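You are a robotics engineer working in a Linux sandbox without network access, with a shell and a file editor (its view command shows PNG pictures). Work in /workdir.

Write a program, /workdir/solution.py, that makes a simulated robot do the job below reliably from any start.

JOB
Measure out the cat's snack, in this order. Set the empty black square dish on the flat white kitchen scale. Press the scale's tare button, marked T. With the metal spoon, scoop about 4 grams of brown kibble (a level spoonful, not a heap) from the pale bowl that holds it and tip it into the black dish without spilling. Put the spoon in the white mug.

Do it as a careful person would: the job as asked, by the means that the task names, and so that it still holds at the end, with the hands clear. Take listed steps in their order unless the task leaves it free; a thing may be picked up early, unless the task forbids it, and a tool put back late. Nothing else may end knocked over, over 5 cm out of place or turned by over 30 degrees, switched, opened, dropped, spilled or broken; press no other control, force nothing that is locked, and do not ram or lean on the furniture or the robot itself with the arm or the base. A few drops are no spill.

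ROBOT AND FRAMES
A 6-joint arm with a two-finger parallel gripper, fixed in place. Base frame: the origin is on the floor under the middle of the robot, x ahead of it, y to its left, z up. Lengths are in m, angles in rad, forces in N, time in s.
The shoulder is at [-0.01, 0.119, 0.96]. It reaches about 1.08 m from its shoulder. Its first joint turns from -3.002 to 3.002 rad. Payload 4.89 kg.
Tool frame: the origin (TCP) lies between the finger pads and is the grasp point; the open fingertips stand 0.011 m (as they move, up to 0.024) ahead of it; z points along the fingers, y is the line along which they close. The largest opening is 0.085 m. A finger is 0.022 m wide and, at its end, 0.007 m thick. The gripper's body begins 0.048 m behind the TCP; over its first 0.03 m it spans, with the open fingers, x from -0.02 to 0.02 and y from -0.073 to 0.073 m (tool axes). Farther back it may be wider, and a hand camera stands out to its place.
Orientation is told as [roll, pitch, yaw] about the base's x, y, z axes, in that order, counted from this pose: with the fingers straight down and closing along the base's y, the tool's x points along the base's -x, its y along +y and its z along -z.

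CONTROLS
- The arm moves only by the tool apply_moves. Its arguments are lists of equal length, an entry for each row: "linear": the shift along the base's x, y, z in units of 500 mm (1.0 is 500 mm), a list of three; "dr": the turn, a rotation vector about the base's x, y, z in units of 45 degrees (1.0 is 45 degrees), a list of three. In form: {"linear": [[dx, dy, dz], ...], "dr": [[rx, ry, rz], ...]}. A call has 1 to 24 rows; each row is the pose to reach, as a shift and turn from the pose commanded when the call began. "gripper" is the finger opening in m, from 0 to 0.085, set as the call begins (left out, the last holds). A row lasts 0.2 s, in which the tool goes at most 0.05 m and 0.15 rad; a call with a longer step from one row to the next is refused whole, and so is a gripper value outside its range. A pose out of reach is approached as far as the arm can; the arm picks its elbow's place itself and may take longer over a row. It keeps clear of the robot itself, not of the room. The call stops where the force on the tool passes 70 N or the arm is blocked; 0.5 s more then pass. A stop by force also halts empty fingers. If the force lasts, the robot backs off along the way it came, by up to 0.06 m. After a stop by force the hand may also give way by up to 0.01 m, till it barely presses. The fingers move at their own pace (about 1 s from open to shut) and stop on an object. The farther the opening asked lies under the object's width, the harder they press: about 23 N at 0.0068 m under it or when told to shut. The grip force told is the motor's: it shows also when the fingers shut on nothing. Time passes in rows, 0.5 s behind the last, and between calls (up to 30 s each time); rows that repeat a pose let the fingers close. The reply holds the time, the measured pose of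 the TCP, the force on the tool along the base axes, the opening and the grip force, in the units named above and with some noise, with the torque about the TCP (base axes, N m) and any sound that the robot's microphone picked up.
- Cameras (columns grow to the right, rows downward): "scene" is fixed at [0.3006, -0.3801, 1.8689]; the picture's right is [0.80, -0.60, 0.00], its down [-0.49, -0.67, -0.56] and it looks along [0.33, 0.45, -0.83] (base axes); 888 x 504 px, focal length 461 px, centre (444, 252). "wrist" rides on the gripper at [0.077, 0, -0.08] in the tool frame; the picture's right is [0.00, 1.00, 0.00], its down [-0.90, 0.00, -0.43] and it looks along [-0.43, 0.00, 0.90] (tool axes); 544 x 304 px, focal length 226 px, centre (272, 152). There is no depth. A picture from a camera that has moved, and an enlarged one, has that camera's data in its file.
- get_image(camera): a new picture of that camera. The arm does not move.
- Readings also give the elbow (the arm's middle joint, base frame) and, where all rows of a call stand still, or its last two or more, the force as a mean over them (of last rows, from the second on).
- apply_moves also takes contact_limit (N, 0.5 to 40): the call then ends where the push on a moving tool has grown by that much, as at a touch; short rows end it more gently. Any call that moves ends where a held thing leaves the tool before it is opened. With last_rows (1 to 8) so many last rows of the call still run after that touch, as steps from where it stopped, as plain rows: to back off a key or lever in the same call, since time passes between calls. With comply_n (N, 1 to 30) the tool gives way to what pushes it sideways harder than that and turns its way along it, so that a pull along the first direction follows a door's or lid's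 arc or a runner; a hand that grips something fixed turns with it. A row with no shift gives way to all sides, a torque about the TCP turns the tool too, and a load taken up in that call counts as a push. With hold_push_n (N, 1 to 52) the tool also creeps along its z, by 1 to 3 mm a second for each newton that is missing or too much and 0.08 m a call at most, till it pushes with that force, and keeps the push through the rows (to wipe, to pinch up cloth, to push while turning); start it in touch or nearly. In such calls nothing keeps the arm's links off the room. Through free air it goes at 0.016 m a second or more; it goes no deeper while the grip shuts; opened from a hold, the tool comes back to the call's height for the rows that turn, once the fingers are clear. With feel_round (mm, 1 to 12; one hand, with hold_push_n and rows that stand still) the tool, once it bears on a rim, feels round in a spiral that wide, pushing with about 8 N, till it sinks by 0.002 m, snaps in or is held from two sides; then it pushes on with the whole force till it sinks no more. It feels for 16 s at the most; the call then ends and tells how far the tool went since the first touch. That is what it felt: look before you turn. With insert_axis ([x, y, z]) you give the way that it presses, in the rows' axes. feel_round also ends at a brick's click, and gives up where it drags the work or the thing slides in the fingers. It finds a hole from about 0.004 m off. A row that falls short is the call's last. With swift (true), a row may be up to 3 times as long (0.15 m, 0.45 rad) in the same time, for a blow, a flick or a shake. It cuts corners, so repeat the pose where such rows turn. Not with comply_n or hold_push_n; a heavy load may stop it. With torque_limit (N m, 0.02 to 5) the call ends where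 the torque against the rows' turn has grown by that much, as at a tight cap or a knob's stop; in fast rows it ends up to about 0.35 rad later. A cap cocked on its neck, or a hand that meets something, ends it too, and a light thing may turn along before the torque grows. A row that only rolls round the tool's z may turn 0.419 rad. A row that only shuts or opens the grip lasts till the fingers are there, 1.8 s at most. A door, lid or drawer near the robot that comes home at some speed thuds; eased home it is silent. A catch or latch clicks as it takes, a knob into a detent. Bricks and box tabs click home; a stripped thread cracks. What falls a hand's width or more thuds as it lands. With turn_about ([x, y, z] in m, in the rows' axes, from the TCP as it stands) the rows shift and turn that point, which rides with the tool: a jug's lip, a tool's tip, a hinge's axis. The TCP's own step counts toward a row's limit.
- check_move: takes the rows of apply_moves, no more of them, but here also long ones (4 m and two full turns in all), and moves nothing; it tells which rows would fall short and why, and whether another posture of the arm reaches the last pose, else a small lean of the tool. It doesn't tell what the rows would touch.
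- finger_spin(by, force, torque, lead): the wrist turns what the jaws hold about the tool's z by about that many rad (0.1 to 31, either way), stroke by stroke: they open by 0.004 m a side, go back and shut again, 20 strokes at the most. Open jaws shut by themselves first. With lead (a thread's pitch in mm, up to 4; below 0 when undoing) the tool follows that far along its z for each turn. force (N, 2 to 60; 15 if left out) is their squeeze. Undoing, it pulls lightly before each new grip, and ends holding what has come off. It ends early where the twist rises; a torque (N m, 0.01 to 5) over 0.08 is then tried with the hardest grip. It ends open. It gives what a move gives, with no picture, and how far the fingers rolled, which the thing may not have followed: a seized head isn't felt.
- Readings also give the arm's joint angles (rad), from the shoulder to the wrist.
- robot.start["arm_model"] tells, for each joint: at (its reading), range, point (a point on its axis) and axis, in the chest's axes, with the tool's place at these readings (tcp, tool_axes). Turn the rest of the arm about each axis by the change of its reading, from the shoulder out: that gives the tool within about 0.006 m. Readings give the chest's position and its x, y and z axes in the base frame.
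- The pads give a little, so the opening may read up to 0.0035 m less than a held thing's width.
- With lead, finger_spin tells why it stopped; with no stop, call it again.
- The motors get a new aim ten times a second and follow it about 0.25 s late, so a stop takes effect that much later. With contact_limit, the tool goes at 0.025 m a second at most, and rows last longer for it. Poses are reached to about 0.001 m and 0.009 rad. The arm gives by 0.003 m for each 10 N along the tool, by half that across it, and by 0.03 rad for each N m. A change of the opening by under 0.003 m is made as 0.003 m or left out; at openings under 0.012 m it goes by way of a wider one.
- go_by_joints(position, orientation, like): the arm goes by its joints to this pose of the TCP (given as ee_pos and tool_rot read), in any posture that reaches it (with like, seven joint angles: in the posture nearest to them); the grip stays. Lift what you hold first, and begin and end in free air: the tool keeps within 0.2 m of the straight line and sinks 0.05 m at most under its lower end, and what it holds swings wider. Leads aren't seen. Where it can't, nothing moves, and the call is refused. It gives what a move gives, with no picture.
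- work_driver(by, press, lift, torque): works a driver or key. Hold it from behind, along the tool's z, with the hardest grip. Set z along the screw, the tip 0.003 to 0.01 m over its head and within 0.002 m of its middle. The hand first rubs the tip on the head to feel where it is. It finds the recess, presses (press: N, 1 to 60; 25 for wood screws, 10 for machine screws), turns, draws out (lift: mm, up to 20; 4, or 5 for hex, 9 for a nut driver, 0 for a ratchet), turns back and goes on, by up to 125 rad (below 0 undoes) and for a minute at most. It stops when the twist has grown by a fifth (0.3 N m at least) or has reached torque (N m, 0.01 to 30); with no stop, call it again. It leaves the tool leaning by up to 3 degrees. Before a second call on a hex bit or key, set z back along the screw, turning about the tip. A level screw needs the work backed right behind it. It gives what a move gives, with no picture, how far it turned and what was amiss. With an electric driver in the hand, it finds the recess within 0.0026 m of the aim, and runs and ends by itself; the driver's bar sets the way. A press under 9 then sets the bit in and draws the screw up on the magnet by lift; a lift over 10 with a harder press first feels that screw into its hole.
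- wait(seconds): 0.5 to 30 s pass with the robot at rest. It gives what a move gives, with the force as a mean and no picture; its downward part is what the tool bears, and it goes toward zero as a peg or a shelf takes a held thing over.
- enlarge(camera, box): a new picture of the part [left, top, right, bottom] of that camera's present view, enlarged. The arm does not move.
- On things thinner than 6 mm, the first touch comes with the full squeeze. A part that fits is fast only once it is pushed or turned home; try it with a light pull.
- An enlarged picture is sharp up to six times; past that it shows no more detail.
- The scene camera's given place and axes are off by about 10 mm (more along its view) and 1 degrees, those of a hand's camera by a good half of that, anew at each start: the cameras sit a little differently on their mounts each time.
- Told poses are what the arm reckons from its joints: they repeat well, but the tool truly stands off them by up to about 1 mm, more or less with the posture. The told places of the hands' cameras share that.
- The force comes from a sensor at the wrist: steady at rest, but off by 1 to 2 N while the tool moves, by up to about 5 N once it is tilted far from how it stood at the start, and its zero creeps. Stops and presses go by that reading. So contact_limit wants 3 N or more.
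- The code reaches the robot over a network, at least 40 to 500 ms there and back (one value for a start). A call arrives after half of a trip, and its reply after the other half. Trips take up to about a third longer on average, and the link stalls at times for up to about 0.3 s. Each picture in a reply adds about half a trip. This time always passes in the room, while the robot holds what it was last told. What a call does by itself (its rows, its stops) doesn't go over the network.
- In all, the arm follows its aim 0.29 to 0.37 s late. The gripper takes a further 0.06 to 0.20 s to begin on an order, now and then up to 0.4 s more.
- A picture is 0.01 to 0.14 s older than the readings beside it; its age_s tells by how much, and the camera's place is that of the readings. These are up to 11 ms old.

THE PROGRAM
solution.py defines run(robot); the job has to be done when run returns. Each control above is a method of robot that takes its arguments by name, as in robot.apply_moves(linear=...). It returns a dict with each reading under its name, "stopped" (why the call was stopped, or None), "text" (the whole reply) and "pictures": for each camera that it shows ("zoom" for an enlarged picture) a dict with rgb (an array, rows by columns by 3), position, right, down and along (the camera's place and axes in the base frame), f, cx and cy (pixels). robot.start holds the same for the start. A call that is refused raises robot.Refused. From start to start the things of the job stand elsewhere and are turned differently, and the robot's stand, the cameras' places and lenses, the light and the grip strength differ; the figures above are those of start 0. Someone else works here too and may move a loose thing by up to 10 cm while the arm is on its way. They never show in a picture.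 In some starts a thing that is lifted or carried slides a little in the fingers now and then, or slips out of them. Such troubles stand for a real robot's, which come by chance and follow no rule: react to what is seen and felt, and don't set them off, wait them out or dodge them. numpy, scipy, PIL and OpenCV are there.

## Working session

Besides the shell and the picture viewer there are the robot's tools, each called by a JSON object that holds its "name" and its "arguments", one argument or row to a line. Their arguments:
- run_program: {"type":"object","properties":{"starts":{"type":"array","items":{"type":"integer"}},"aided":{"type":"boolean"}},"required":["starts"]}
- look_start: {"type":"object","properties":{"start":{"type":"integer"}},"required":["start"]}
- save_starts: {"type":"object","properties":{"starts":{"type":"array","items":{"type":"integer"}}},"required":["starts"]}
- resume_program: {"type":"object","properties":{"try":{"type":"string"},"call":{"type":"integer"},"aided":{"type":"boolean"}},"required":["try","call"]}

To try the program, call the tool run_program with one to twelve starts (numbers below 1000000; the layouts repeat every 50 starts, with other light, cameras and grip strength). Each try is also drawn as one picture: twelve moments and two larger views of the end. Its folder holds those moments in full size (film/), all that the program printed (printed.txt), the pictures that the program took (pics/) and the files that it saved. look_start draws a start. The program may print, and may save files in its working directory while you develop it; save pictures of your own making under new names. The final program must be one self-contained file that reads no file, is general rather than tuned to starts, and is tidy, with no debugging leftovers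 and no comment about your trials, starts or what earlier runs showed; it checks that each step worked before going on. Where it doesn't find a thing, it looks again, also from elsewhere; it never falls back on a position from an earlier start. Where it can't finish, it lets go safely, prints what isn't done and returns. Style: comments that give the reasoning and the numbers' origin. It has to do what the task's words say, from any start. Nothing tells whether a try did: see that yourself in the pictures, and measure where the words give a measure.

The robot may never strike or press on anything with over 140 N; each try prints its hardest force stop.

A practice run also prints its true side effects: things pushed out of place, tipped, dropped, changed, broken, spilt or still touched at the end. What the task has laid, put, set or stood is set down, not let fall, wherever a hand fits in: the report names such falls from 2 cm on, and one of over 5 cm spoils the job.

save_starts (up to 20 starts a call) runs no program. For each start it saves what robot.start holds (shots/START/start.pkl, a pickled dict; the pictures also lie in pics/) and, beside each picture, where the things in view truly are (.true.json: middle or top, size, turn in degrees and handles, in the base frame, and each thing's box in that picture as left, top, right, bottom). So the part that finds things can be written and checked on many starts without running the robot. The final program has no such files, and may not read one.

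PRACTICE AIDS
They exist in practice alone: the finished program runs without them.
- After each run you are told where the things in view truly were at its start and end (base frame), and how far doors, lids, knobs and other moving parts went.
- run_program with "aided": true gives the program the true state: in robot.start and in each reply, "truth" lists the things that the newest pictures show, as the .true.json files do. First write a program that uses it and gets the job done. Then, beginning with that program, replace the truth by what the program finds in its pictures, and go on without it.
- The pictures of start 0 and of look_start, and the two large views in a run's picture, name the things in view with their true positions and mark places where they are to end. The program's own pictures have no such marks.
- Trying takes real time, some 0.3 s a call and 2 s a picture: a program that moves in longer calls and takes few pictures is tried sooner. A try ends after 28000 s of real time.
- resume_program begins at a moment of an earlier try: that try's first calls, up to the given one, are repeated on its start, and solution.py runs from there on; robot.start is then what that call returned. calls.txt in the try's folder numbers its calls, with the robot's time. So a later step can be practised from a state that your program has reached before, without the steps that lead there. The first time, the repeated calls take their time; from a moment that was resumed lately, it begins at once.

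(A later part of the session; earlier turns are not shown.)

{"name": "run_program", "arguments": {
  "starts": [451,505,559,612,665,719,774,828,881,937,992,1048]
}}

```text
start 451: the program ran to its end; ended at 373 s after 174 calls; force stops 0; side effects: none; picture: runs/045_start451/film.png
truly, at the start (base frame, m): feeder dish middle [0.524, -0.095, 0.932], turned 81.0 degrees; kitchen scale pan top [0.618, -0.31, 0.928], turned -90.0 degrees; kitchen scale tare button middle [0.514, -0.365, 0.929], slid to -0.0 (shut 0.0, open 0.002); dessert spoon middle [0.529, 0.371, 0.914], turned 33.0 degrees; cat bowl middle [0.593, 0.082, 0.932], turned -85.0 degrees; mug middle [0.766, 0.274, 0.96], turned -120.0 degrees; frother lid middle [0.735, -0.15, 1.098], turned -110.0 degrees; kettle lid middle [0.818, 0.118, 1.125], turned to -0.0 degrees (shut 0.0, open 82.0); frothing jug middle [0.743, -0.128, 1.022], turned -110.0 degrees; milk frother start button middle [0.677, -0.129, 0.941], slid to -0.0 (shut 0.0, open 0.002); kettle middle [0.802, 0.141, 1.024], turned 125.0 degrees
truly, at the end (base frame, m): feeder dish middle [0.619, -0.31, 0.95], turned 90.0 degrees; kitchen scale pan top [0.618, -0.31, 0.928], turned -90.0 degrees; kitchen scale tare button middle [0.514, -0.365, 0.929], slid to -0.0 (shut 0.0, open 0.002); dessert spoon middle [0.796, 0.286, 0.995], turned 2.0 degrees; cat bowl middle [0.593, 0.082, 0.932], turned -85.0 degrees; mug middle [0.766, 0.274, 0.96], turned -120.0 degrees; kitchen scale middle [0.6, -0.31, 0.919], turned -90.0 degrees; microwave door middle [0.748, -0.409, 1.046], turned to 0.0 degrees (shut 0.0, open 100.0); frother lid middle [0.735, -0.15, 1.098], turned -110.0 degrees; match box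 middle [0.82, -0.29, 1.184], turned -10.0 degrees; frothing jug middle [0.743, -0.128, 1.022], turned -110.0 degrees; milk frother start button middle [0.677, -0.129, 0.941], slid to -0.0 (shut 0.0, open 0.002); chocolate gift box middle [0.61, -0.54, 0.942], turned -94.0 degrees; milk frother middle [0.735, -0.15, 0.939], turned -110.0 degrees; microwave power dial middle [0.72, -0.638, 1.097], turned to 180.0 degrees (shut 0.0, open 180.0); microwave timer dial middle [0.72, -0.638, 1.004], turned to 0.0 degrees (shut 0.0, open 300.0)
truly, parts that move: kitchen scale tare button slides from 0 (shut) to 2 (open) mm: -0 at the start, -0 to 1.2 on the way, -0 at the end; kettle lid turns from 0 (shut) to 82 (open) degrees: -0 at the start, -0 to -0 on the way, -0 at the end; milk frother start button slides from 0 (shut) to 2 (open) mm: -0 at the start, -0 to -0 on the way, -0 at the end; kettle switch turns from 0 (shut) to 14 (open) degrees: 0 at the start, 0 to 0 on the way, 0 at the end; washing machine soap drawer slides from 0 (shut) to 200 (open) mm: 0 at the start, 0 to 0 on the way, 0 at the end; microwave door turns from 0 (shut) to 100 (open) degrees: 0 at the start, 0 to 0 on the way, 0 at the end; microwave power dial turns from 0 (shut) to 180 (open) degrees: 180 at the start, 180 to 180 on the way, 180 at the end; microwave timer dial turns from 0 (shut) to 300 (open) degrees: 0 at the start, 0 to 0 on the way, 0 at the end
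Looking again: the spoon is not where it was.
Looking again: the held thing slipped out.
Done: the scale shows 5 g, and the spoon is in the mug.

start 505: the program ran to its end; ended at 414 s after 210 calls; force stops 0; side effects: none; picture: runs/045_start505/film.png
truly, at the start (base frame, m): feeder dish middle [0.583, -0.023, 0.932], turned 99.0 degrees; kitchen scale pan top [0.618, -0.26, 0.928], turned -90.0 degrees; kitchen scale tare button middle [0.514, -0.315, 0.929], slid to -0.0 (shut 0.0, open 0.002); dessert spoon middle [0.51, 0.403, 0.914], turned -179.0 degrees; cat bowl middle [0.556, 0.148, 0.932], turned 130.0 degrees; mug middle [0.766, 0.324, 0.96], turned -120.0 degrees
truly, at the end (base frame, m): feeder dish middle [0.619, -0.26, 0.95], turned 90.0 degrees; kitchen scale pan top [0.618, -0.26, 0.928], turned -90.0 degrees; kitchen scale tare button middle [0.514, -0.315, 0.929], slid to -0.0 (shut 0.0, open 0.002); dessert spoon middle [0.794, 0.331, 0.992], turned 61.0 degrees; cat bowl middle [0.556, 0.148, 0.932], turned 130.0 degrees; mug middle [0.766, 0.324, 0.96], turned -120.0 degrees; kitchen scale middle [0.6, -0.26, 0.919], turned -90.0 degrees; microwave door middle [0.748, -0.359, 1.046], turned to 0.0 degrees (shut 0.0, open 100.0); frother lid middle [0.735, -0.1, 1.098], turned -110.0 degrees; match box middle [0.82, -0.24, 1.184], turned -10.0 degrees; frothing jug middle [0.743, -0.078, 1.022], turned -110.0 degrees; chocolate gift box middle [0.61, -0.49, 0.942], turned -94.0 degrees; milk frother middle [0.735, -0.1, 0.939], turned -110.0 degrees; microwave power dial middle [0.72, -0.589, 1.097], turned to 180.0 degrees (shut 0.0, open 180.0); microwave timer dial middle [0.72, -0.589, 1.004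], turned to 0.0 degrees (shut 0.0, open 300.0); popcorn bag middle [0.93, -0.397, 1.212]
truly, parts that move: kitchen scale tare button slides from 0 (shut) to 2 (open) mm: -0 at the start, -0 to 1.5 on the way, -0 at the end; kettle lid turns from 0 (shut) to 82 (open) degrees: -0 at the start, -0 to -0 on the way, -0 at the end; kettle switch turns from 0 (shut) to 14 (open) degrees: 0 at the start, 0 to 0 on the way, 0 at the end; milk frother start button slides from 0 (shut) to 2 (open) mm: -0 at the start, -0 to -0 on the way, -0 at the end; washing machine program dial turns from 0 (shut) to 315 (open) degrees: 0 at the start, 0 to 0 on the way, 0 at the end; washing machine soap drawer slides from 0 (shut) to 200 (open) mm: 0 at the start, 0 to 0 on the way, 0 at the end; microwave door turns from 0 (shut) to 100 (open) degrees: 0 at the start, 0 to 0 on the way, 0 at the end; microwave power dial turns from 0 (shut) to 180 (open) degrees: 180 at the start, 180 to 180 on the way, 180 at the end
Done: the scale shows 4 g, and the spoon is in the mug.

start 559: the program ran to its end; ended at 190 s after 115 calls; force stops 0; side effects: none; picture: runs/045_start559/film.png
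truly, at the start (base frame, m): feeder dish middle [0.558, -0.14, 0.932], turned -92.0 degrees; kitchen scale pan top [0.618, -0.31, 0.928], turned -90.0 degrees; kitchen scale tare button middle [0.514, -0.365, 0.929], slid to -0.0 (shut 0.0, open 0.002); dessert spoon middle [0.51, 0.424, 0.914], turned -178.0 degrees; cat bowl middle [0.532, 0.057, 0.932], turned 96.0 degrees; mug middle [0.766, 0.274, 0.96], turned -120.0 degrees; frother lid middle [0.735, -0.15, 1.098], turned -110.0 degrees; frothing jug middle [0.743, -0.128, 1.022], turned -110.0 degrees; milk frother start button middle [0.677, -0.129, 0.941], slid to -0.0 (shut 0.0, open 0.002); milk frother middle [0.735, -0.15, 0.939], turned -110.0 degrees; kitchen scale middle [0.6, -0.31, 0.919], turned -90.0 degrees; kettle lid middle [0.818, 0.118, 1.125], turned to -0.0 degrees (shut 0.0, open 82.0); match box middle [0.82, -0.29, 1.184], turned -10.0 degrees
truly, at the end (base frame, m): feeder dish middle [0.619, -0.31, 0.95], turned -90.0 degrees; kitchen scale pan top [0.618, -0.31, 0.928], turned -90.0 degrees; kitchen scale tare button middle [0.514, -0.365, 0.929], slid to -0.0 (shut 0.0, open 0.002); dessert spoon middle [0.797, 0.288, 0.99], turned -96.0 degrees; cat bowl middle [0.532, 0.057, 0.932], turned 96.0 degrees; mug middle [0.766, 0.274, 0.96], turned -120.0 degrees; kitchen scale middle [0.6, -0.31, 0.919], turned -90.0 degrees; microwave door middle [0.748, -0.409, 1.046], turned to 0.0 degrees (shut 0.0, open 100.0); frother lid middle [0.735, -0.15, 1.098], turned -110.0 degrees; match box middle [0.82, -0.29, 1.184], turned -10.0 degrees; frothing jug middle [0.743, -0.128, 1.022], turned -110.0 degrees; milk frother start button middle [0.677, -0.129, 0.941], slid to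 -0.0 (shut 0.0, open 0.002); chocolate gift box middle [0.61, -0.54, 0.942], turned -94.0 degrees; milk frother middle [0.735, -0.15, 0.939], turned -110.0 degrees; microwave power dial middle [0.72, -0.638, 1.097], turned to 180.0 degrees (shut 0.0, open 180.0); microwave timer dial middle [0.72, -0.638, 1.004], turned to 0.0 degrees (shut 0.0, open 300.0)
truly, parts that move: kitchen scale tare button slides from 0 (shut) to 2 (open) mm: -0 at the start, -0 to 1.5 on the way, -0 at the end; milk frother start button slides from 0 (shut) to 2 (open) mm: -0 at the start, -0 to -0 on the way, -0 at the end; kettle lid turns from 0 (shut) to 82 (open) degrees: -0 at the start, -0 to -0 on the way, -0 at the end; kettle switch turns from 0 (shut) to 14 (open) degrees: 0 at the start, 0 to 0 on the way, 0 at the end; washing machine soap drawer slides from 0 (shut) to 200 (open) mm: 0 at the start, 0 to 0 on the way, 0 at the end; microwave door turns from 0 (shut) to 100 (open) degrees: 0 at the start, 0 to 0 on the way, 0 at the end; microwave turntable turns from 0 (shut) to 90 (open) degrees: 0 at the start, 0 to 0 on the way, 0 at the end; washing machine program dial turns from 0 (shut) to 315 (open) degrees: 0 at the start, 0 to 0 on the way, 0 at the end
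Done: the scale shows 4 g, and the spoon is in the mug.

start 612: the program ran to its end; ended at 190 s after 116 calls; force stops 0; side effects: none; picture: runs/045_start612/film.png
truly, at the start (base frame, m): feeder dish middle [0.641, -0.086, 0.932], turned -2.0 degrees; kitchen scale pan top [0.668, -0.31, 0.928], turned -90.0 degrees; dessert spoon middle [0.621, 0.365, 0.914], turned 109.0 degrees; cat bowl middle [0.589, 0.083, 0.932], turned -152.0 degrees; mug middle [0.816, 0.274, 0.96], turned -120.0 degrees; kettle lid middle [0.868, 0.118, 1.125], turned to -0.0 degrees (shut 0.0, open 82.0)
truly, at the end (base frame, m): feeder dish middle [0.668, -0.309, 0.95], turned 0.0 degrees; kitchen scale pan top [0.668, -0.31, 0.928], turned -90.0 degrees; kitchen scale tare button middle [0.564, -0.365, 0.929], slid to -0.0 (shut 0.0, open 0.002); dessert spoon middle [0.847, 0.286, 0.995], turned -8.0 degrees; cat bowl middle [0.589, 0.083, 0.932], turned -152.0 degrees; mug middle [0.816, 0.274, 0.96], turned -120.0 degrees; kitchen scale middle [0.65, -0.31, 0.919], turned -90.0 degrees; microwave door middle [0.798, -0.409, 1.046], turned to 0.0 degrees (shut 0.0, open 100.0); frother lid middle [0.785, -0.15, 1.098], turned -110.0 degrees; match box middle [0.87, -0.29, 1.184], turned -10.0 degrees; frothing jug middle [0.793, -0.128, 1.022], turned -110.0 degrees; milk frother start button middle [0.727, -0.129, 0.941], slid to -0.0 (shut 0.0, open 0.002); chocolate gift box middle [0.66, -0.54, 0.942], turned -94.0 degrees; milk frother middle [0.785, -0.15, 0.939], turned -110.0 degrees; microwave power dial middle [0.77, -0.639, 1.097], turned to 180.0 degrees (shut 0.0, open 180.0); microwave timer dial middle [0.77, -0.639, 1.004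], turned to 0.0 degrees (shut 0.0, open 300.0)
truly, parts that move: kettle lid turns from 0 (shut) to 82 (open) degrees: -0 at the start, -0 to -0 on the way, -0 at the end; milk frother start button slides from 0 (shut) to 2 (open) mm: -0 at the start, -0 to -0 on the way, -0 at the end; washing machine soap drawer slides from 0 (shut) to 200 (open) mm: 0 at the start, 0 to 0 on the way, 0 at the end; kitchen scale tare button slides from 0 (shut) to 2 (open) mm: -0 at the start, -0 to 1.2 on the way, -0 at the end; microwave door turns from 0 (shut) to 100 (open) degrees: 0 at the start, 0 to 0 on the way, 0 at the end; microwave power dial turns from 0 (shut) to 180 (open) degrees: 180 at the start, 180 to 180 on the way, 180 at the end; microwave turntable turns from 0 (shut) to 90 (open) degrees: 0 at the start, 0 to 0 on the way, 0 at the end; microwave timer dial turns from 0 (shut) to 300 (open) degrees: 0 at the start, 0 to 0 on the way, 0 at the end
Done: the scale shows 4 g, and the spoon is in the mug.

start 665: the program ran to its end; ended at 286 s after 165 calls; force stops 0; side effects: none; picture: runs/045_start665/film.png
truly, at the start (base frame, m): feeder dish middle [0.595, -0.091, 0.932], turned 14.0 degrees; kitchen scale pan top [0.668, -0.26, 0.928], turned -90.0 degrees; kitchen scale tare button middle [0.564, -0.315, 0.929], slid to -0.0 (shut 0.0, open 0.002); dessert spoon middle [0.665, 0.393, 0.914], turned 38.0 degrees; cat bowl middle [0.607, 0.067, 0.932], turned -178.0 degrees; mug middle [0.816, 0.324, 0.96], turned -120.0 degrees
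truly, at the end (base frame, m): feeder dish middle [0.668, -0.26, 0.95], turned 0.0 degrees; kitchen scale pan top [0.668, -0.26, 0.928], turned -90.0 degrees; kitchen scale tare button middle [0.564, -0.315, 0.929], slid to -0.0 (shut 0.0, open 0.002); dessert spoon middle [0.847, 0.335, 0.995], turned -19.0 degrees; cat bowl middle [0.607, 0.065, 0.932], turned -178.0 degrees; mug middle [0.816, 0.324, 0.96], turned -120.0 degrees; kitchen scale middle [0.65, -0.26, 0.919], turned -90.0 degrees; microwave door middle [0.798, -0.359, 1.046], turned to 0.0 degrees (shut 0.0, open 100.0); frother lid middle [0.785, -0.1, 1.098], turned -110.0 degrees; match box middle [0.87, -0.24, 1.184], turned -10.0 degrees; frothing jug middle [0.793, -0.078, 1.022], turned -110.0 degrees; milk frother start button middle [0.727, -0.079, 0.941], slid to -0.0 (shut 0.0, open 0.002); chocolate gift box middle [0.66, -0.49, 0.942], turned -94.0 degrees; milk frother middle [0.785, -0.1, 0.939], turned -110.0 degrees; microwave power dial middle [0.77, -0.589, 1.097], turned to 180.0 degrees (shut 0.0, open 180.0); microwave timer dial middle [0.77, -0.589, 1.004], turned to 0.0 degrees (shut 0.0, open 300.0)
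truly, parts that move: kitchen scale tare button slides from 0 (shut) to 2 (open) mm: -0 at the start, -0 to 1.5 on the way, -0 at the end; kettle lid turns from 0 (shut) to 82 (open) degrees: -0 at the start, -0 to -0 on the way, -0 at the end; milk frother start button slides from 0 (shut) to 2 (open) mm: -0 at the start, -0 to -0 on the way, -0 at the end; microwave door turns from 0 (shut) to 100 (open) degrees: 0 at the start, 0 to 0 on the way, 0 at the end; microwave timer dial turns from 0 (shut) to 300 (open) degrees: 0 at the start, 0 to 0 on the way, 0 at the end; microwave turntable turns from 0 (shut) to 90 (open) degrees: 0 at the start, 0 to 0 on the way, 0 at the end; washing machine program dial turns from 0 (shut) to 315 (open) degrees: 0 at the start, 0 to 0 on the way, 0 at the end; washing machine soap drawer slides from 0 (shut) to 200 (open) mm: 0 at the start, 0 to 0 on the way, 0 at the end
Done: the scale shows 4 g, and the spoon is in the mug.

start 719: the program ran to its end; ended at 209 s after 116 calls; force stops 0; side effects: none; picture: runs/045_start719/film.png
truly, at the start (base frame, m): feeder dish middle [0.515, -0.108, 0.932], turned 174.0 degrees; kitchen scale pan top [0.618, -0.31, 0.928], turned -90.0 degrees; kitchen scale tare button middle [0.514, -0.365, 0.929], slid to -0.0 (shut 0.0, open 0.002); dessert spoon middle [0.585, 0.266, 0.914], turned 80.0 degrees; cat bowl middle [0.564, 0.116, 0.932], turned -153.0 degrees; mug middle [0.766, 0.274, 0.96], turned -120.0 degrees; frother lid middle [0.735, -0.15, 1.098], turned -110.0 degrees; frothing jug middle [0.743, -0.128, 1.022], turned -110.0 degrees; kettle lid middle [0.818, 0.118, 1.125], turned to -0.0 degrees (shut 0.0, open 82.0); milk frother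 start button middle [0.677, -0.129, 0.941], slid to -0.0 (shut 0.0, open 0.002); milk frother middle [0.735, -0.15, 0.939], turned -110.0 degrees; match box middle [0.82, -0.29, 1.184], turned -10.0 degrees; kettle middle [0.802, 0.141, 1.024], turned 125.0 degrees
truly, at the end (base frame, m): feeder dish middle [0.618, -0.31, 0.95], turned -180.0 degrees; kitchen scale pan top [0.618, -0.31, 0.928], turned -90.0 degrees; kitchen scale tare button middle [0.514, -0.365, 0.929], slid to -0.0 (shut 0.0, open 0.002); dessert spoon middle [0.793, 0.28, 0.992], turned 62.0 degrees; cat bowl middle [0.564, 0.116, 0.932], turned -153.0 degrees; mug middle [0.766, 0.274, 0.96], turned -120.0 degrees; kitchen scale middle [0.6, -0.31, 0.919], turned -90.0 degrees; microwave door middle [0.748, -0.409, 1.046], turned to 0.0 degrees (shut 0.0, open 100.0); frother lid middle [0.735, -0.15, 1.098], turned -110.0 degrees; match box middle [0.82, -0.29, 1.184], turned -10.0 degrees; frothing jug middle [0.743, -0.128, 1.022], turned -110.0 degrees; milk frother start button middle [0.677, -0.129, 0.941], slid to -0.0 (shut 0.0, open 0.002); chocolate gift box middle [0.61, -0.54, 0.942], turned -94.0 degrees; milk frother middle [0.735, -0.15, 0.939], turned -110.0 degrees; microwave power dial middle [0.72, -0.639, 1.097], turned to 180.0 degrees (shut 0.0, open 180.0); microwave timer dial middle [0.72, -0.639, 1.004], turned to 0.0 degrees (shut 0.0, open 300.0)
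truly, parts that move: kitchen scale tare button slides from 0 (shut) to 2 (open) mm: -0 at the start, -0 to 1 on the way, -0 at the end; kettle lid turns from 0 (shut) to 82 (open) degrees: -0 at the start, -0 to -0 on the way, -0 at the end; milk frother start button slides from 0 (shut) to 2 (open) mm: -0 at the start, -0 to -0 on the way, -0 at the end; kettle switch turns from 0 (shut) to 14 (open) degrees: 0 at the start, 0 to 0 on the way, 0 at the end; microwave door turns from 0 (shut) to 100 (open) degrees: 0 at the start, 0 to 0 on the way, 0 at the end; microwave power dial turns from 0 (shut) to 180 (open) degrees: 180 at the start, 180 to 180 on the way, 180 at the end; microwave turntable turns from 0 (shut) to 90 (open) degrees: 0 at the start, 0 to 0 on the way, 0 at the end; microwave timer dial turns from 0 (shut) to 300 (open) degrees: 0 at the start, 0 to 0 on the way, 0 at the end
Done: the scale shows 4 g, and the spoon is in the mug.

start 774: the program ran to its end; ended at 234 s after 126 calls; force stops 0; side effects: none; picture: runs/045_start774/film.png
truly, at the start (base frame, m): feeder dish middle [0.58, -0.057, 0.932], turned -16.0 degrees; kitchen scale pan top [0.668, -0.26, 0.928], turned -90.0 degrees; kitchen scale tare button middle [0.564, -0.315, 0.929], slid to -0.0 (shut 0.0, open 0.002); dessert spoon middle [0.599, 0.278, 0.914], turned -126.0 degrees; cat bowl middle [0.62, 0.12, 0.932], turned -90.0 degrees; mug middle [0.816, 0.324, 0.96], turned -120.0 degrees; kitchen scale middle [0.65, -0.26, 0.919], turned -90.0 degrees; frother lid middle [0.785, -0.1, 1.098], turned -110.0 degrees
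truly, at the end (base frame, m): feeder dish middle [0.668, -0.26, 0.95], turned 0.0 degrees; kitchen scale pan top [0.668, -0.26, 0.928], turned -90.0 degrees; kitchen scale tare button middle [0.564, -0.315, 0.929], slid to -0.0 (shut 0.0, open 0.002); dessert spoon middle [0.847, 0.337, 0.995], turned -6.0 degrees; cat bowl middle [0.62, 0.12, 0.932], turned -90.0 degrees; mug middle [0.816, 0.324, 0.96], turned -120.0 degrees; kitchen scale middle [0.65, -0.26, 0.919], turned -90.0 degrees; microwave door middle [0.798, -0.359, 1.046], turned to 0.0 degrees (shut 0.0, open 100.0); frother lid middle [0.785, -0.1, 1.098], turned -110.0 degrees; match box middle [0.87, -0.24, 1.184], turned -10.0 degrees; frothing jug middle [0.793, -0.078, 1.022], turned -110.0 degrees; milk frother start button middle [0.727, -0.079, 0.941], slid to -0.0 (shut 0.0, open 0.002); chocolate gift box middle [0.66, -0.49, 0.942], turned -94.0 degrees; milk frother middle [0.785, -0.1, 0.939], turned -110.0 degrees; microwave timer dial middle [0.77, -0.588, 1.004], turned to 0.0 degrees (shut 0.0, open 300.0); microwave turntable middle [0.951, -0.367, 0.958], turned to 0.0 degrees (shut 0.0, open 90.0)
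truly, parts that move: kitchen scale tare button slides from 0 (shut) to 2 (open) mm: -0 at the start, -0 to 1.6 on the way, -0 at the end; kettle lid turns from 0 (shut) to 82 (open) degrees: -0 at the start, -0 to -0 on the way, -0 at the end; dishwasher start button slides from 0 (shut) to 2 (open) mm: -0 at the start, -0 to -0 on the way, -0 at the end; milk frother start button slides from 0 (shut) to 2 (open) mm: -0 at the start, -0 to -0 on the way, -0 at the end; washing machine program dial turns from 0 (shut) to 315 (open) degrees: 0 at the start, 0 to 0 on the way, 0 at the end; microwave door turns from 0 (shut) to 100 (open) degrees: 0 at the start, 0 to 0 on the way, 0 at the end; microwave power dial turns from 0 (shut) to 180 (open) degrees: 180 at the start, 180 to 180 on the way, 180 at the end; microwave timer dial turns from 0 (shut) to 300 (open) degrees: 0 at the start, 0 to 0 on the way, 0 at the end
Done: the scale shows 4 g, and the spoon is in the mug.

start 828: the program ran to its end; ended at 333 s after 178 calls; force stops 0; side effects: none; picture: runs/045_start828/film.png
truly, at the start (base frame, m): feeder dish middle [0.616, -0.048, 0.932], turned -71.0 degrees; kitchen scale pan top [0.668, -0.26, 0.928], turned -90.0 degrees; kitchen scale tare button middle [0.564, -0.315, 0.929], slid to -0.0 (shut 0.0, open 0.002); dessert spoon middle [0.633, 0.369, 0.914], turned 22.0 degrees; cat bowl middle [0.589, 0.139, 0.932], turned 89.0 degrees; mug middle [0.816, 0.324, 0.96], turned -120.0 degrees; frother lid middle [0.785, -0.1, 1.098], turned -110.0 degrees; frothing jug middle [0.793, -0.078, 1.022], turned -110.0 degrees; milk frother start button middle [0.727, -0.079, 0.941], slid to -0.0 (shut 0.0, open 0.002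); kettle lid middle [0.868, 0.168, 1.125], turned to -0.0 degrees (shut 0.0, open 82.0); milk frother middle [0.785, -0.1, 0.939], turned -110.0 degrees; kettle middle [0.852, 0.191, 1.024], turned 125.0 degrees; match box middle [0.87, -0.24, 1.184], turned -10.0 degrees; kitchen scale middle [0.65, -0.26, 0.919], turned -90.0 degrees
truly, at the end (base frame, m): feeder dish middle [0.669, -0.26, 0.95], turned -90.0 degrees; kitchen scale pan top [0.668, -0.26, 0.928], turned -90.0 degrees; kitchen scale tare button middle [0.564, -0.315, 0.929], slid to -0.0 (shut 0.0, open 0.002); cat bowl middle [0.589, 0.138, 0.932], turned 89.0 degrees; mug middle [0.816, 0.324, 0.96], turned -120.0 degrees; kitchen scale middle [0.65, -0.26, 0.919], turned -90.0 degrees; microwave door middle [0.798, -0.359, 1.046], turned to 0.0 degrees (shut 0.0, open 100.0); frother lid middle [0.785, -0.1, 1.098], turned -110.0 degrees; match box middle [0.87, -0.24, 1.184], turned -10.0 degrees; frothing jug middle [0.793, -0.078, 1.022], turned -110.0 degrees; milk frother start button middle [0.727, -0.079, 0.941], slid to -0.0 (shut 0.0, open 0.002); chocolate gift box middle [0.66, -0.49, 0.942], turned -94.0 degrees; milk frother middle [0.785, -0.1, 0.939], turned -110.0 degrees; microwave power dial middle [0.77, -0.588, 1.097], turned to 180.0 degrees (shut 0.0, open 180.0); microwave timer dial middle [0.77, -0.588, 1.004], turned to 0.0 degrees (shut 0.0, open 300.0); popcorn bag middle [0.98, -0.397, 1.212]
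truly, parts that move: kitchen scale tare button slides from 0 (shut) to 2 (open) mm: -0 at the start, -0 to 1.2 on the way, -0 at the end; milk frother start button slides from 0 (shut) to 2 (open) mm: -0 at the start, -0 to -0 on the way, -0 at the end; kettle lid turns from 0 (shut) to 82 (open) degrees: -0 at the start, -0 to -0 on the way, -0 at the end; washing machine soap drawer slides from 0 (shut) to 200 (open) mm: 0 at the start, 0 to 0 on the way, 0 at the end; microwave door turns from 0 (shut) to 100 (open) degrees: 0 at the start, 0 to 0 on the way, 0 at the end; microwave power dial turns from 0 (shut) to 180 (open) degrees: 180 at the start, 180 to 180 on the way, 180 at the end; microwave timer dial turns from 0 (shut) to 300 (open) degrees: 0 at the start, 0 to 0 on the way, 0 at the end; microwave turntable turns from 0 (shut) to 90 (open) degrees: 0 at the start, 0 to 0 on the way, 0 at the end
Looking again: the held thing slipped out.
Done: the scale shows 4 g, and the spoon is in the mug.

start 881: the program ran to its end; ended at 208 s after 116 calls; force stops 0; side effects: none; picture: runs/045_start881/film.png
truly, at the start (base frame, m): feeder dish middle [0.586, -0.093, 0.932], turned -1.0 degrees; kitchen scale pan top [0.668, -0.26, 0.928], turned -90.0 degrees; kitchen scale tare button middle [0.564, -0.315, 0.929], slid to -0.0 (shut 0.0, open 0.002); dessert spoon middle [0.692, 0.393, 0.914], turned -160.0 degrees; cat bowl middle [0.604, 0.156, 0.932], turned -176.0 degrees; mug middle [0.816, 0.324, 0.96], turned -120.0 degrees; kettle lid middle [0.868, 0.168, 1.125], turned to -0.0 degrees (shut 0.0, open 82.0); frother lid middle [0.785, -0.1, 1.098], turned -110.0 degrees; frothing jug middle [0.793, -0.078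, 1.022], turned -110.0 degrees; milk frother start button middle [0.727, -0.079, 0.941], slid to -0.0 (shut 0.0, open 0.002); kettle middle [0.852, 0.191, 1.024], turned 125.0 degrees; milk frother middle [0.785, -0.1, 0.939], turned -110.0 degrees
truly, at the end (base frame, m): feeder dish middle [0.668, -0.261, 0.95], turned 0.0 degrees; kitchen scale pan top [0.668, -0.26, 0.928], turned -90.0 degrees; kitchen scale tare button middle [0.564, -0.315, 0.929], slid to -0.0 (shut 0.0, open 0.002); dessert spoon middle [0.847, 0.337, 0.995], turned -7.0 degrees; cat bowl middle [0.604, 0.156, 0.932], turned -176.0 degrees; mug middle [0.816, 0.324, 0.96], turned -120.0 degrees; kitchen scale middle [0.65, -0.26, 0.919], turned -90.0 degrees; microwave door middle [0.798, -0.359, 1.046], turned to 0.0 degrees (shut 0.0, open 100.0); frother lid middle [0.785, -0.1, 1.098], turned -110.0 degrees; match box middle [0.87, -0.24, 1.184], turned -10.0 degrees; frothing jug middle [0.793, -0.078, 1.022], turned -110.0 degrees; milk frother start button middle [0.727, -0.079, 0.941], slid to -0.0 (shut 0.0, open 0.002); chocolate gift box middle [0.66, -0.49, 0.942], turned -94.0 degrees; milk frother middle [0.785, -0.1, 0.939], turned -110.0 degrees; microwave power dial middle [0.77, -0.589, 1.097], turned to 180.0 degrees (shut 0.0, open 180.0); microwave timer dial middle [0.77, -0.589, 1.004], turned to 0.0 degrees (shut 0.0, open 300.0)
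truly, parts that move: kitchen scale tare button slides from 0 (shut) to 2 (open) mm: -0 at the start, -0 to 0.9 on the way, -0 at the end; kettle lid turns from 0 (shut) to 82 (open) degrees: -0 at the start, -0 to -0 on the way, -0 at the end; milk frother start button slides from 0 (shut) to 2 (open) mm: -0 at the start, -0 to -0 on the way, -0 at the end; washing machine soap drawer slides from 0 (shut) to 200 (open) mm: 0 at the start, 0 to 0 on the way, 0 at the end; microwave door turns from 0 (shut) to 100 (open) degrees: 0 at the start, 0 to 0 on the way, 0 at the end; microwave power dial turns from 0 (shut) to 180 (open) degrees: 180 at the start, 180 to 180 on the way, 180 at the end; microwave timer dial turns from 0 (shut) to 300 (open) degrees: 0 at the start, 0 to 0 on the way, 0 at the end; microwave turntable turns from 0 (shut) to 90 (open) degrees: 0 at the start, 0 to 0 on the way, 0 at the end
Done: the scale shows 4 g, and the spoon is in the mug.

start 937: the program ran to its end; ended at 233 s after 127 calls; force stops 0; side effects: none; picture: runs/045_start937/film.png
truly, at the start (base frame, m): feeder dish middle [0.616, -0.025, 0.932], turned -17.0 degrees; kitchen scale pan top [0.668, -0.26, 0.928], turned -90.0 degrees; dessert spoon middle [0.601, 0.394, 0.914], turned -116.0 degrees; cat bowl middle [0.615, 0.222, 0.932], turned -158.0 degrees; mug middle [0.816, 0.324, 0.96], turned -120.0 degrees
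truly, at the end (base frame, m): feeder dish middle [0.668, -0.259, 0.95], turned 0.0 degrees; kitchen scale pan top [0.668, -0.26, 0.928], turned -90.0 degrees; kitchen scale tare button middle [0.564, -0.315, 0.929], slid to -0.0 (shut 0.0, open 0.002); dessert spoon middle [0.844, 0.331, 0.992], turned 59.0 degrees; cat bowl middle [0.615, 0.222, 0.932], turned -158.0 degrees; mug middle [0.816, 0.324, 0.96], turned -120.0 degrees; kitchen scale middle [0.65, -0.26, 0.919], turned -90.0 degrees; microwave door middle [0.798, -0.359, 1.046], turned to 0.0 degrees (shut 0.0, open 100.0); frother lid middle [0.785, -0.1, 1.098], turned -110.0 degrees; match box middle [0.87, -0.24, 1.184], turned -10.0 degrees; frothing jug middle [0.793, -0.078, 1.022], turned -110.0 degrees; chocolate gift box middle [0.66, -0.49, 0.942], turned -94.0 degrees; milk frother middle [0.785, -0.1, 0.939], turned -110.0 degrees; microwave power dial middle [0.77, -0.589, 1.097], turned to 180.0 degrees (shut 0.0, open 180.0); microwave timer dial middle [0.77, -0.589, 1.004], turned to 0.0 degrees (shut 0.0, open 300.0); popcorn bag middle [0.98, -0.397, 1.212]
truly, parts that move: kettle lid turns from 0 (shut) to 82 (open) degrees: -0 at the start, -0 to -0 on the way, -0 at the end; milk frother start button slides from 0 (shut) to 2 (open) mm: -0 at the start, -0 to -0 on the way, -0 at the end; kitchen scale tare button slides from 0 (shut) to 2 (open) mm: -0 at the start, -0 to 1.5 on the way, -0 at the end; microwave door turns from 0 (shut) to 100 (open) degrees: 0 at the start, 0 to 0 on the way, 0 at the end; microwave power dial turns from 0 (shut) to 180 (open) degrees: 180 at the start, 180 to 180 on the way, 180 at the end; microwave timer dial turns from 0 (shut) to 300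 (open) degrees: 0 at the start, 0 to 0 on the way, 0 at the end; microwave turntable turns from 0 (shut) to 90 (open) degrees: 0 at the start, 0 to 0 on the way, 0 at the end; kettle switch turns from 0 (shut) to 14 (open) degrees: 0 at the start, 0 to 0 on the way, 0 at the end
Done: the scale shows 4 g, and the spoon is in the mug.

start 992: the program ran to its end; ended at 237 s after 117 calls; force stops 0; side effects: none; picture: runs/045_start992/film.png
truly, at the start (base frame, m): feeder dish middle [0.617, -0.079, 0.932], turned -110.0 degrees; kitchen scale pan top [0.668, -0.31, 0.928], turned -90.0 degrees; kitchen scale tare button middle [0.564, -0.365, 0.929], slid to -0.0 (shut 0.0, open 0.002); dessert spoon middle [0.579, 0.34, 0.914], turned 5.0 degrees; cat bowl middle [0.622, 0.099, 0.932], turned -103.0 degrees; mug middle [0.816, 0.274, 0.96], turned -120.0 degrees
truly, at the end (base frame, m): feeder dish middle [0.668, -0.31, 0.95], turned -90.0 degrees; kitchen scale pan top [0.668, -0.31, 0.928], turned -90.0 degrees; kitchen scale tare button middle [0.564, -0.365, 0.929], slid to -0.0 (shut 0.0, open 0.002); dessert spoon middle [0.847, 0.286, 0.995], turned -4.0 degrees; cat bowl middle [0.622, 0.099, 0.932], turned -103.0 degrees; mug middle [0.816, 0.274, 0.96], turned -120.0 degrees; kitchen scale middle [0.65, -0.31, 0.919], turned -90.0 degrees; microwave door middle [0.798, -0.409, 1.046], turned to 0.0 degrees (shut 0.0, open 100.0); frother lid middle [0.785, -0.15, 1.098], turned -110.0 degrees; match box middle [0.87, -0.29, 1.184], turned -10.0 degrees; frothing jug middle [0.793, -0.128, 1.022], turned -110.0 degrees; milk frother start button middle [0.727, -0.129, 0.941], slid to -0.0 (shut 0.0, open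 0.002); chocolate gift box middle [0.66, -0.54, 0.942], turned -94.0 degrees; milk frother middle [0.785, -0.15, 0.939], turned -110.0 degrees; microwave power dial middle [0.77, -0.638, 1.097], turned to 180.0 degrees (shut 0.0, open 180.0); microwave timer dial middle [0.77, -0.638, 1.004], turned to 0.0 degrees (shut 0.0, open 300.0)
truly, parts that move: kitchen scale tare button slides from 0 (shut) to 2 (open) mm: -0 at the start, -0 to 1.5 on the way, -0 at the end; kettle lid turns from 0 (shut) to 82 (open) degrees: -0 at the start, -0 to -0 on the way, -0 at the end; milk frother start button slides from 0 (shut) to 2 (open) mm: -0 at the start, -0 to -0 on the way, -0 at the end; washing machine soap drawer slides from 0 (shut) to 200 (open) mm: 0 at the start, 0 to 0 on the way, 0 at the end; microwave door turns from 0 (shut) to 100 (open) degrees: 0 at the start, 0 to 0 on the way, 0 at the end; microwave power dial turns from 0 (shut) to 180 (open) degrees: 180 at the start, 180 to 180 on the way, 180 at the end; microwave timer dial turns from 0 (shut) to 300 (open) degrees: 0 at the start, 0 to 0 on the way, 0 at the end; microwave turntable turns from 0 (shut) to 90 (open) degrees: 0 at the start, 0 to 0 on the way, 0 at the end
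Done: the scale shows 4 g, and the spoon is in the mug.

start 1048: the program ran to its end; ended at 217 s after 117 calls; force stops 0; side effects: none; picture: runs/045_start1048/film.png
truly, at the start (base frame, m): feeder dish middle [0.574, -0.098, 0.932], turned 105.0 degrees; kitchen scale pan top [0.668, -0.31, 0.928], turned -90.0 degrees; kitchen scale tare button middle [0.564, -0.365, 0.929], slid to -0.0 (shut 0.0, open 0.002); dessert spoon middle [0.594, 0.279, 0.914], turned -107.0 degrees; cat bowl middle [0.609, 0.111, 0.932], turned 142.0 degrees; mug middle [0.816, 0.274, 0.96], turned -120.0 degrees
truly, at the end (base frame, m): feeder dish middle [0.668, -0.31, 0.95], turned 90.0 degrees; kitchen scale pan top [0.668, -0.31, 0.928], turned -90.0 degrees; kitchen scale tare button middle [0.564, -0.365, 0.929], slid to -0.0 (shut 0.0, open 0.002); dessert spoon middle [0.843, 0.281, 0.992], turned 62.0 degrees; cat bowl middle [0.609, 0.111, 0.932], turned 142.0 degrees; mug middle [0.816, 0.274, 0.96], turned -120.0 degrees; kitchen scale middle [0.65, -0.31, 0.919], turned -90.0 degrees; microwave door middle [0.798, -0.409, 1.046], turned to 0.0 degrees (shut 0.0, open 100.0); frother lid middle [0.785, -0.15, 1.098], turned -110.0 degrees; match box middle [0.87, -0.29, 1.184], turned -10.0 degrees; frothing jug middle [0.793, -0.128, 1.022], turned -110.0 degrees; milk frother start button middle [0.727, -0.129, 0.941], slid to -0.0 (shut 0.0, open 0.002); chocolate gift box middle [0.66, -0.54, 0.942], turned -94.0 degrees; milk frother middle [0.785, -0.15, 0.939], turned -110.0 degrees; microwave power dial middle [0.77, -0.639, 1.097], turned to 180.0 degrees (shut 0.0, open 180.0); microwave timer dial middle [0.77,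 -0.639, 1.004], turned to 0.0 degrees (shut 0.0, open 300.0)
truly, parts that move: kitchen scale tare button slides from 0 (shut) to 2 (open) mm: -0 at the start, -0 to 1.6 on the way, -0 at the end; kettle lid turns from 0 (shut) to 82 (open) degrees: -0 at the start, -0 to -0 on the way, -0 at the end; dishwasher start button slides from 0 (shut) to 2 (open) mm: -0 at the start, -0 to -0 on the way, -0 at the end; milk frother start button slides from 0 (shut) to 2 (open) mm: -0 at the start, -0 to -0 on the way, -0 at the end; washing machine soap drawer slides from 0 (shut) to 200 (open) mm: 0 at the start, 0 to 0 on the way, 0 at the end; microwave door turns from 0 (shut) to 100 (open) degrees: 0 at the start, 0 to 0 on the way, 0 at the end; microwave power dial turns from 0 (shut) to 180 (open) degrees: 180 at the start, 180 to 180 on the way, 180 at the end; washing machine program dial turns from 0 (shut) to 315 (open) degrees: 0 at the start, 0 to 0 on the way, 0 at the end
Done: the scale shows 4 g, and the spoon is in the mug.
```

```bash
cd /workdir && cat dev/t40.py; python dev/t40.py 1 runs/045_* && cp view/a.png view/r45_display.png; python dev/t40.py 3 runs/045_* && cp view/a.png view/r45_mug.png; ls -d runs/045_*
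```

```text
"""For any build: last wide wrist picture over the scale, and the one over the mug, for each try."""
import sys,glob
from PIL import Image, ImageDraw
runs=sys.argv[2:]; k=int(sys.argv[1])
W=Image.new('RGB',(544*2,304*((len(runs)+1)//2)))
for i,r in enumerate(runs):
    f=sorted(glob.glob(r+'/pics/*_wrist.png'))[-k]
    im=Image.open(f).convert('RGB').point(lambda v:int(255*(v/255)**0.7)); ImageDraw.Draw(im).text((4,4),r[5:],fill=(255,255,0))
    W.paste(im,((i%2)*544,(i//2)*304))
W.save('view/a.png')
runs/045_start1048
runs/045_start451
runs/045_start505
runs/045_start559
runs/045_start612
runs/045_start665
runs/045_start719
runs/045_start774
runs/045_start828
runs/045_start881
runs/045_start937
runs/045_start992
```

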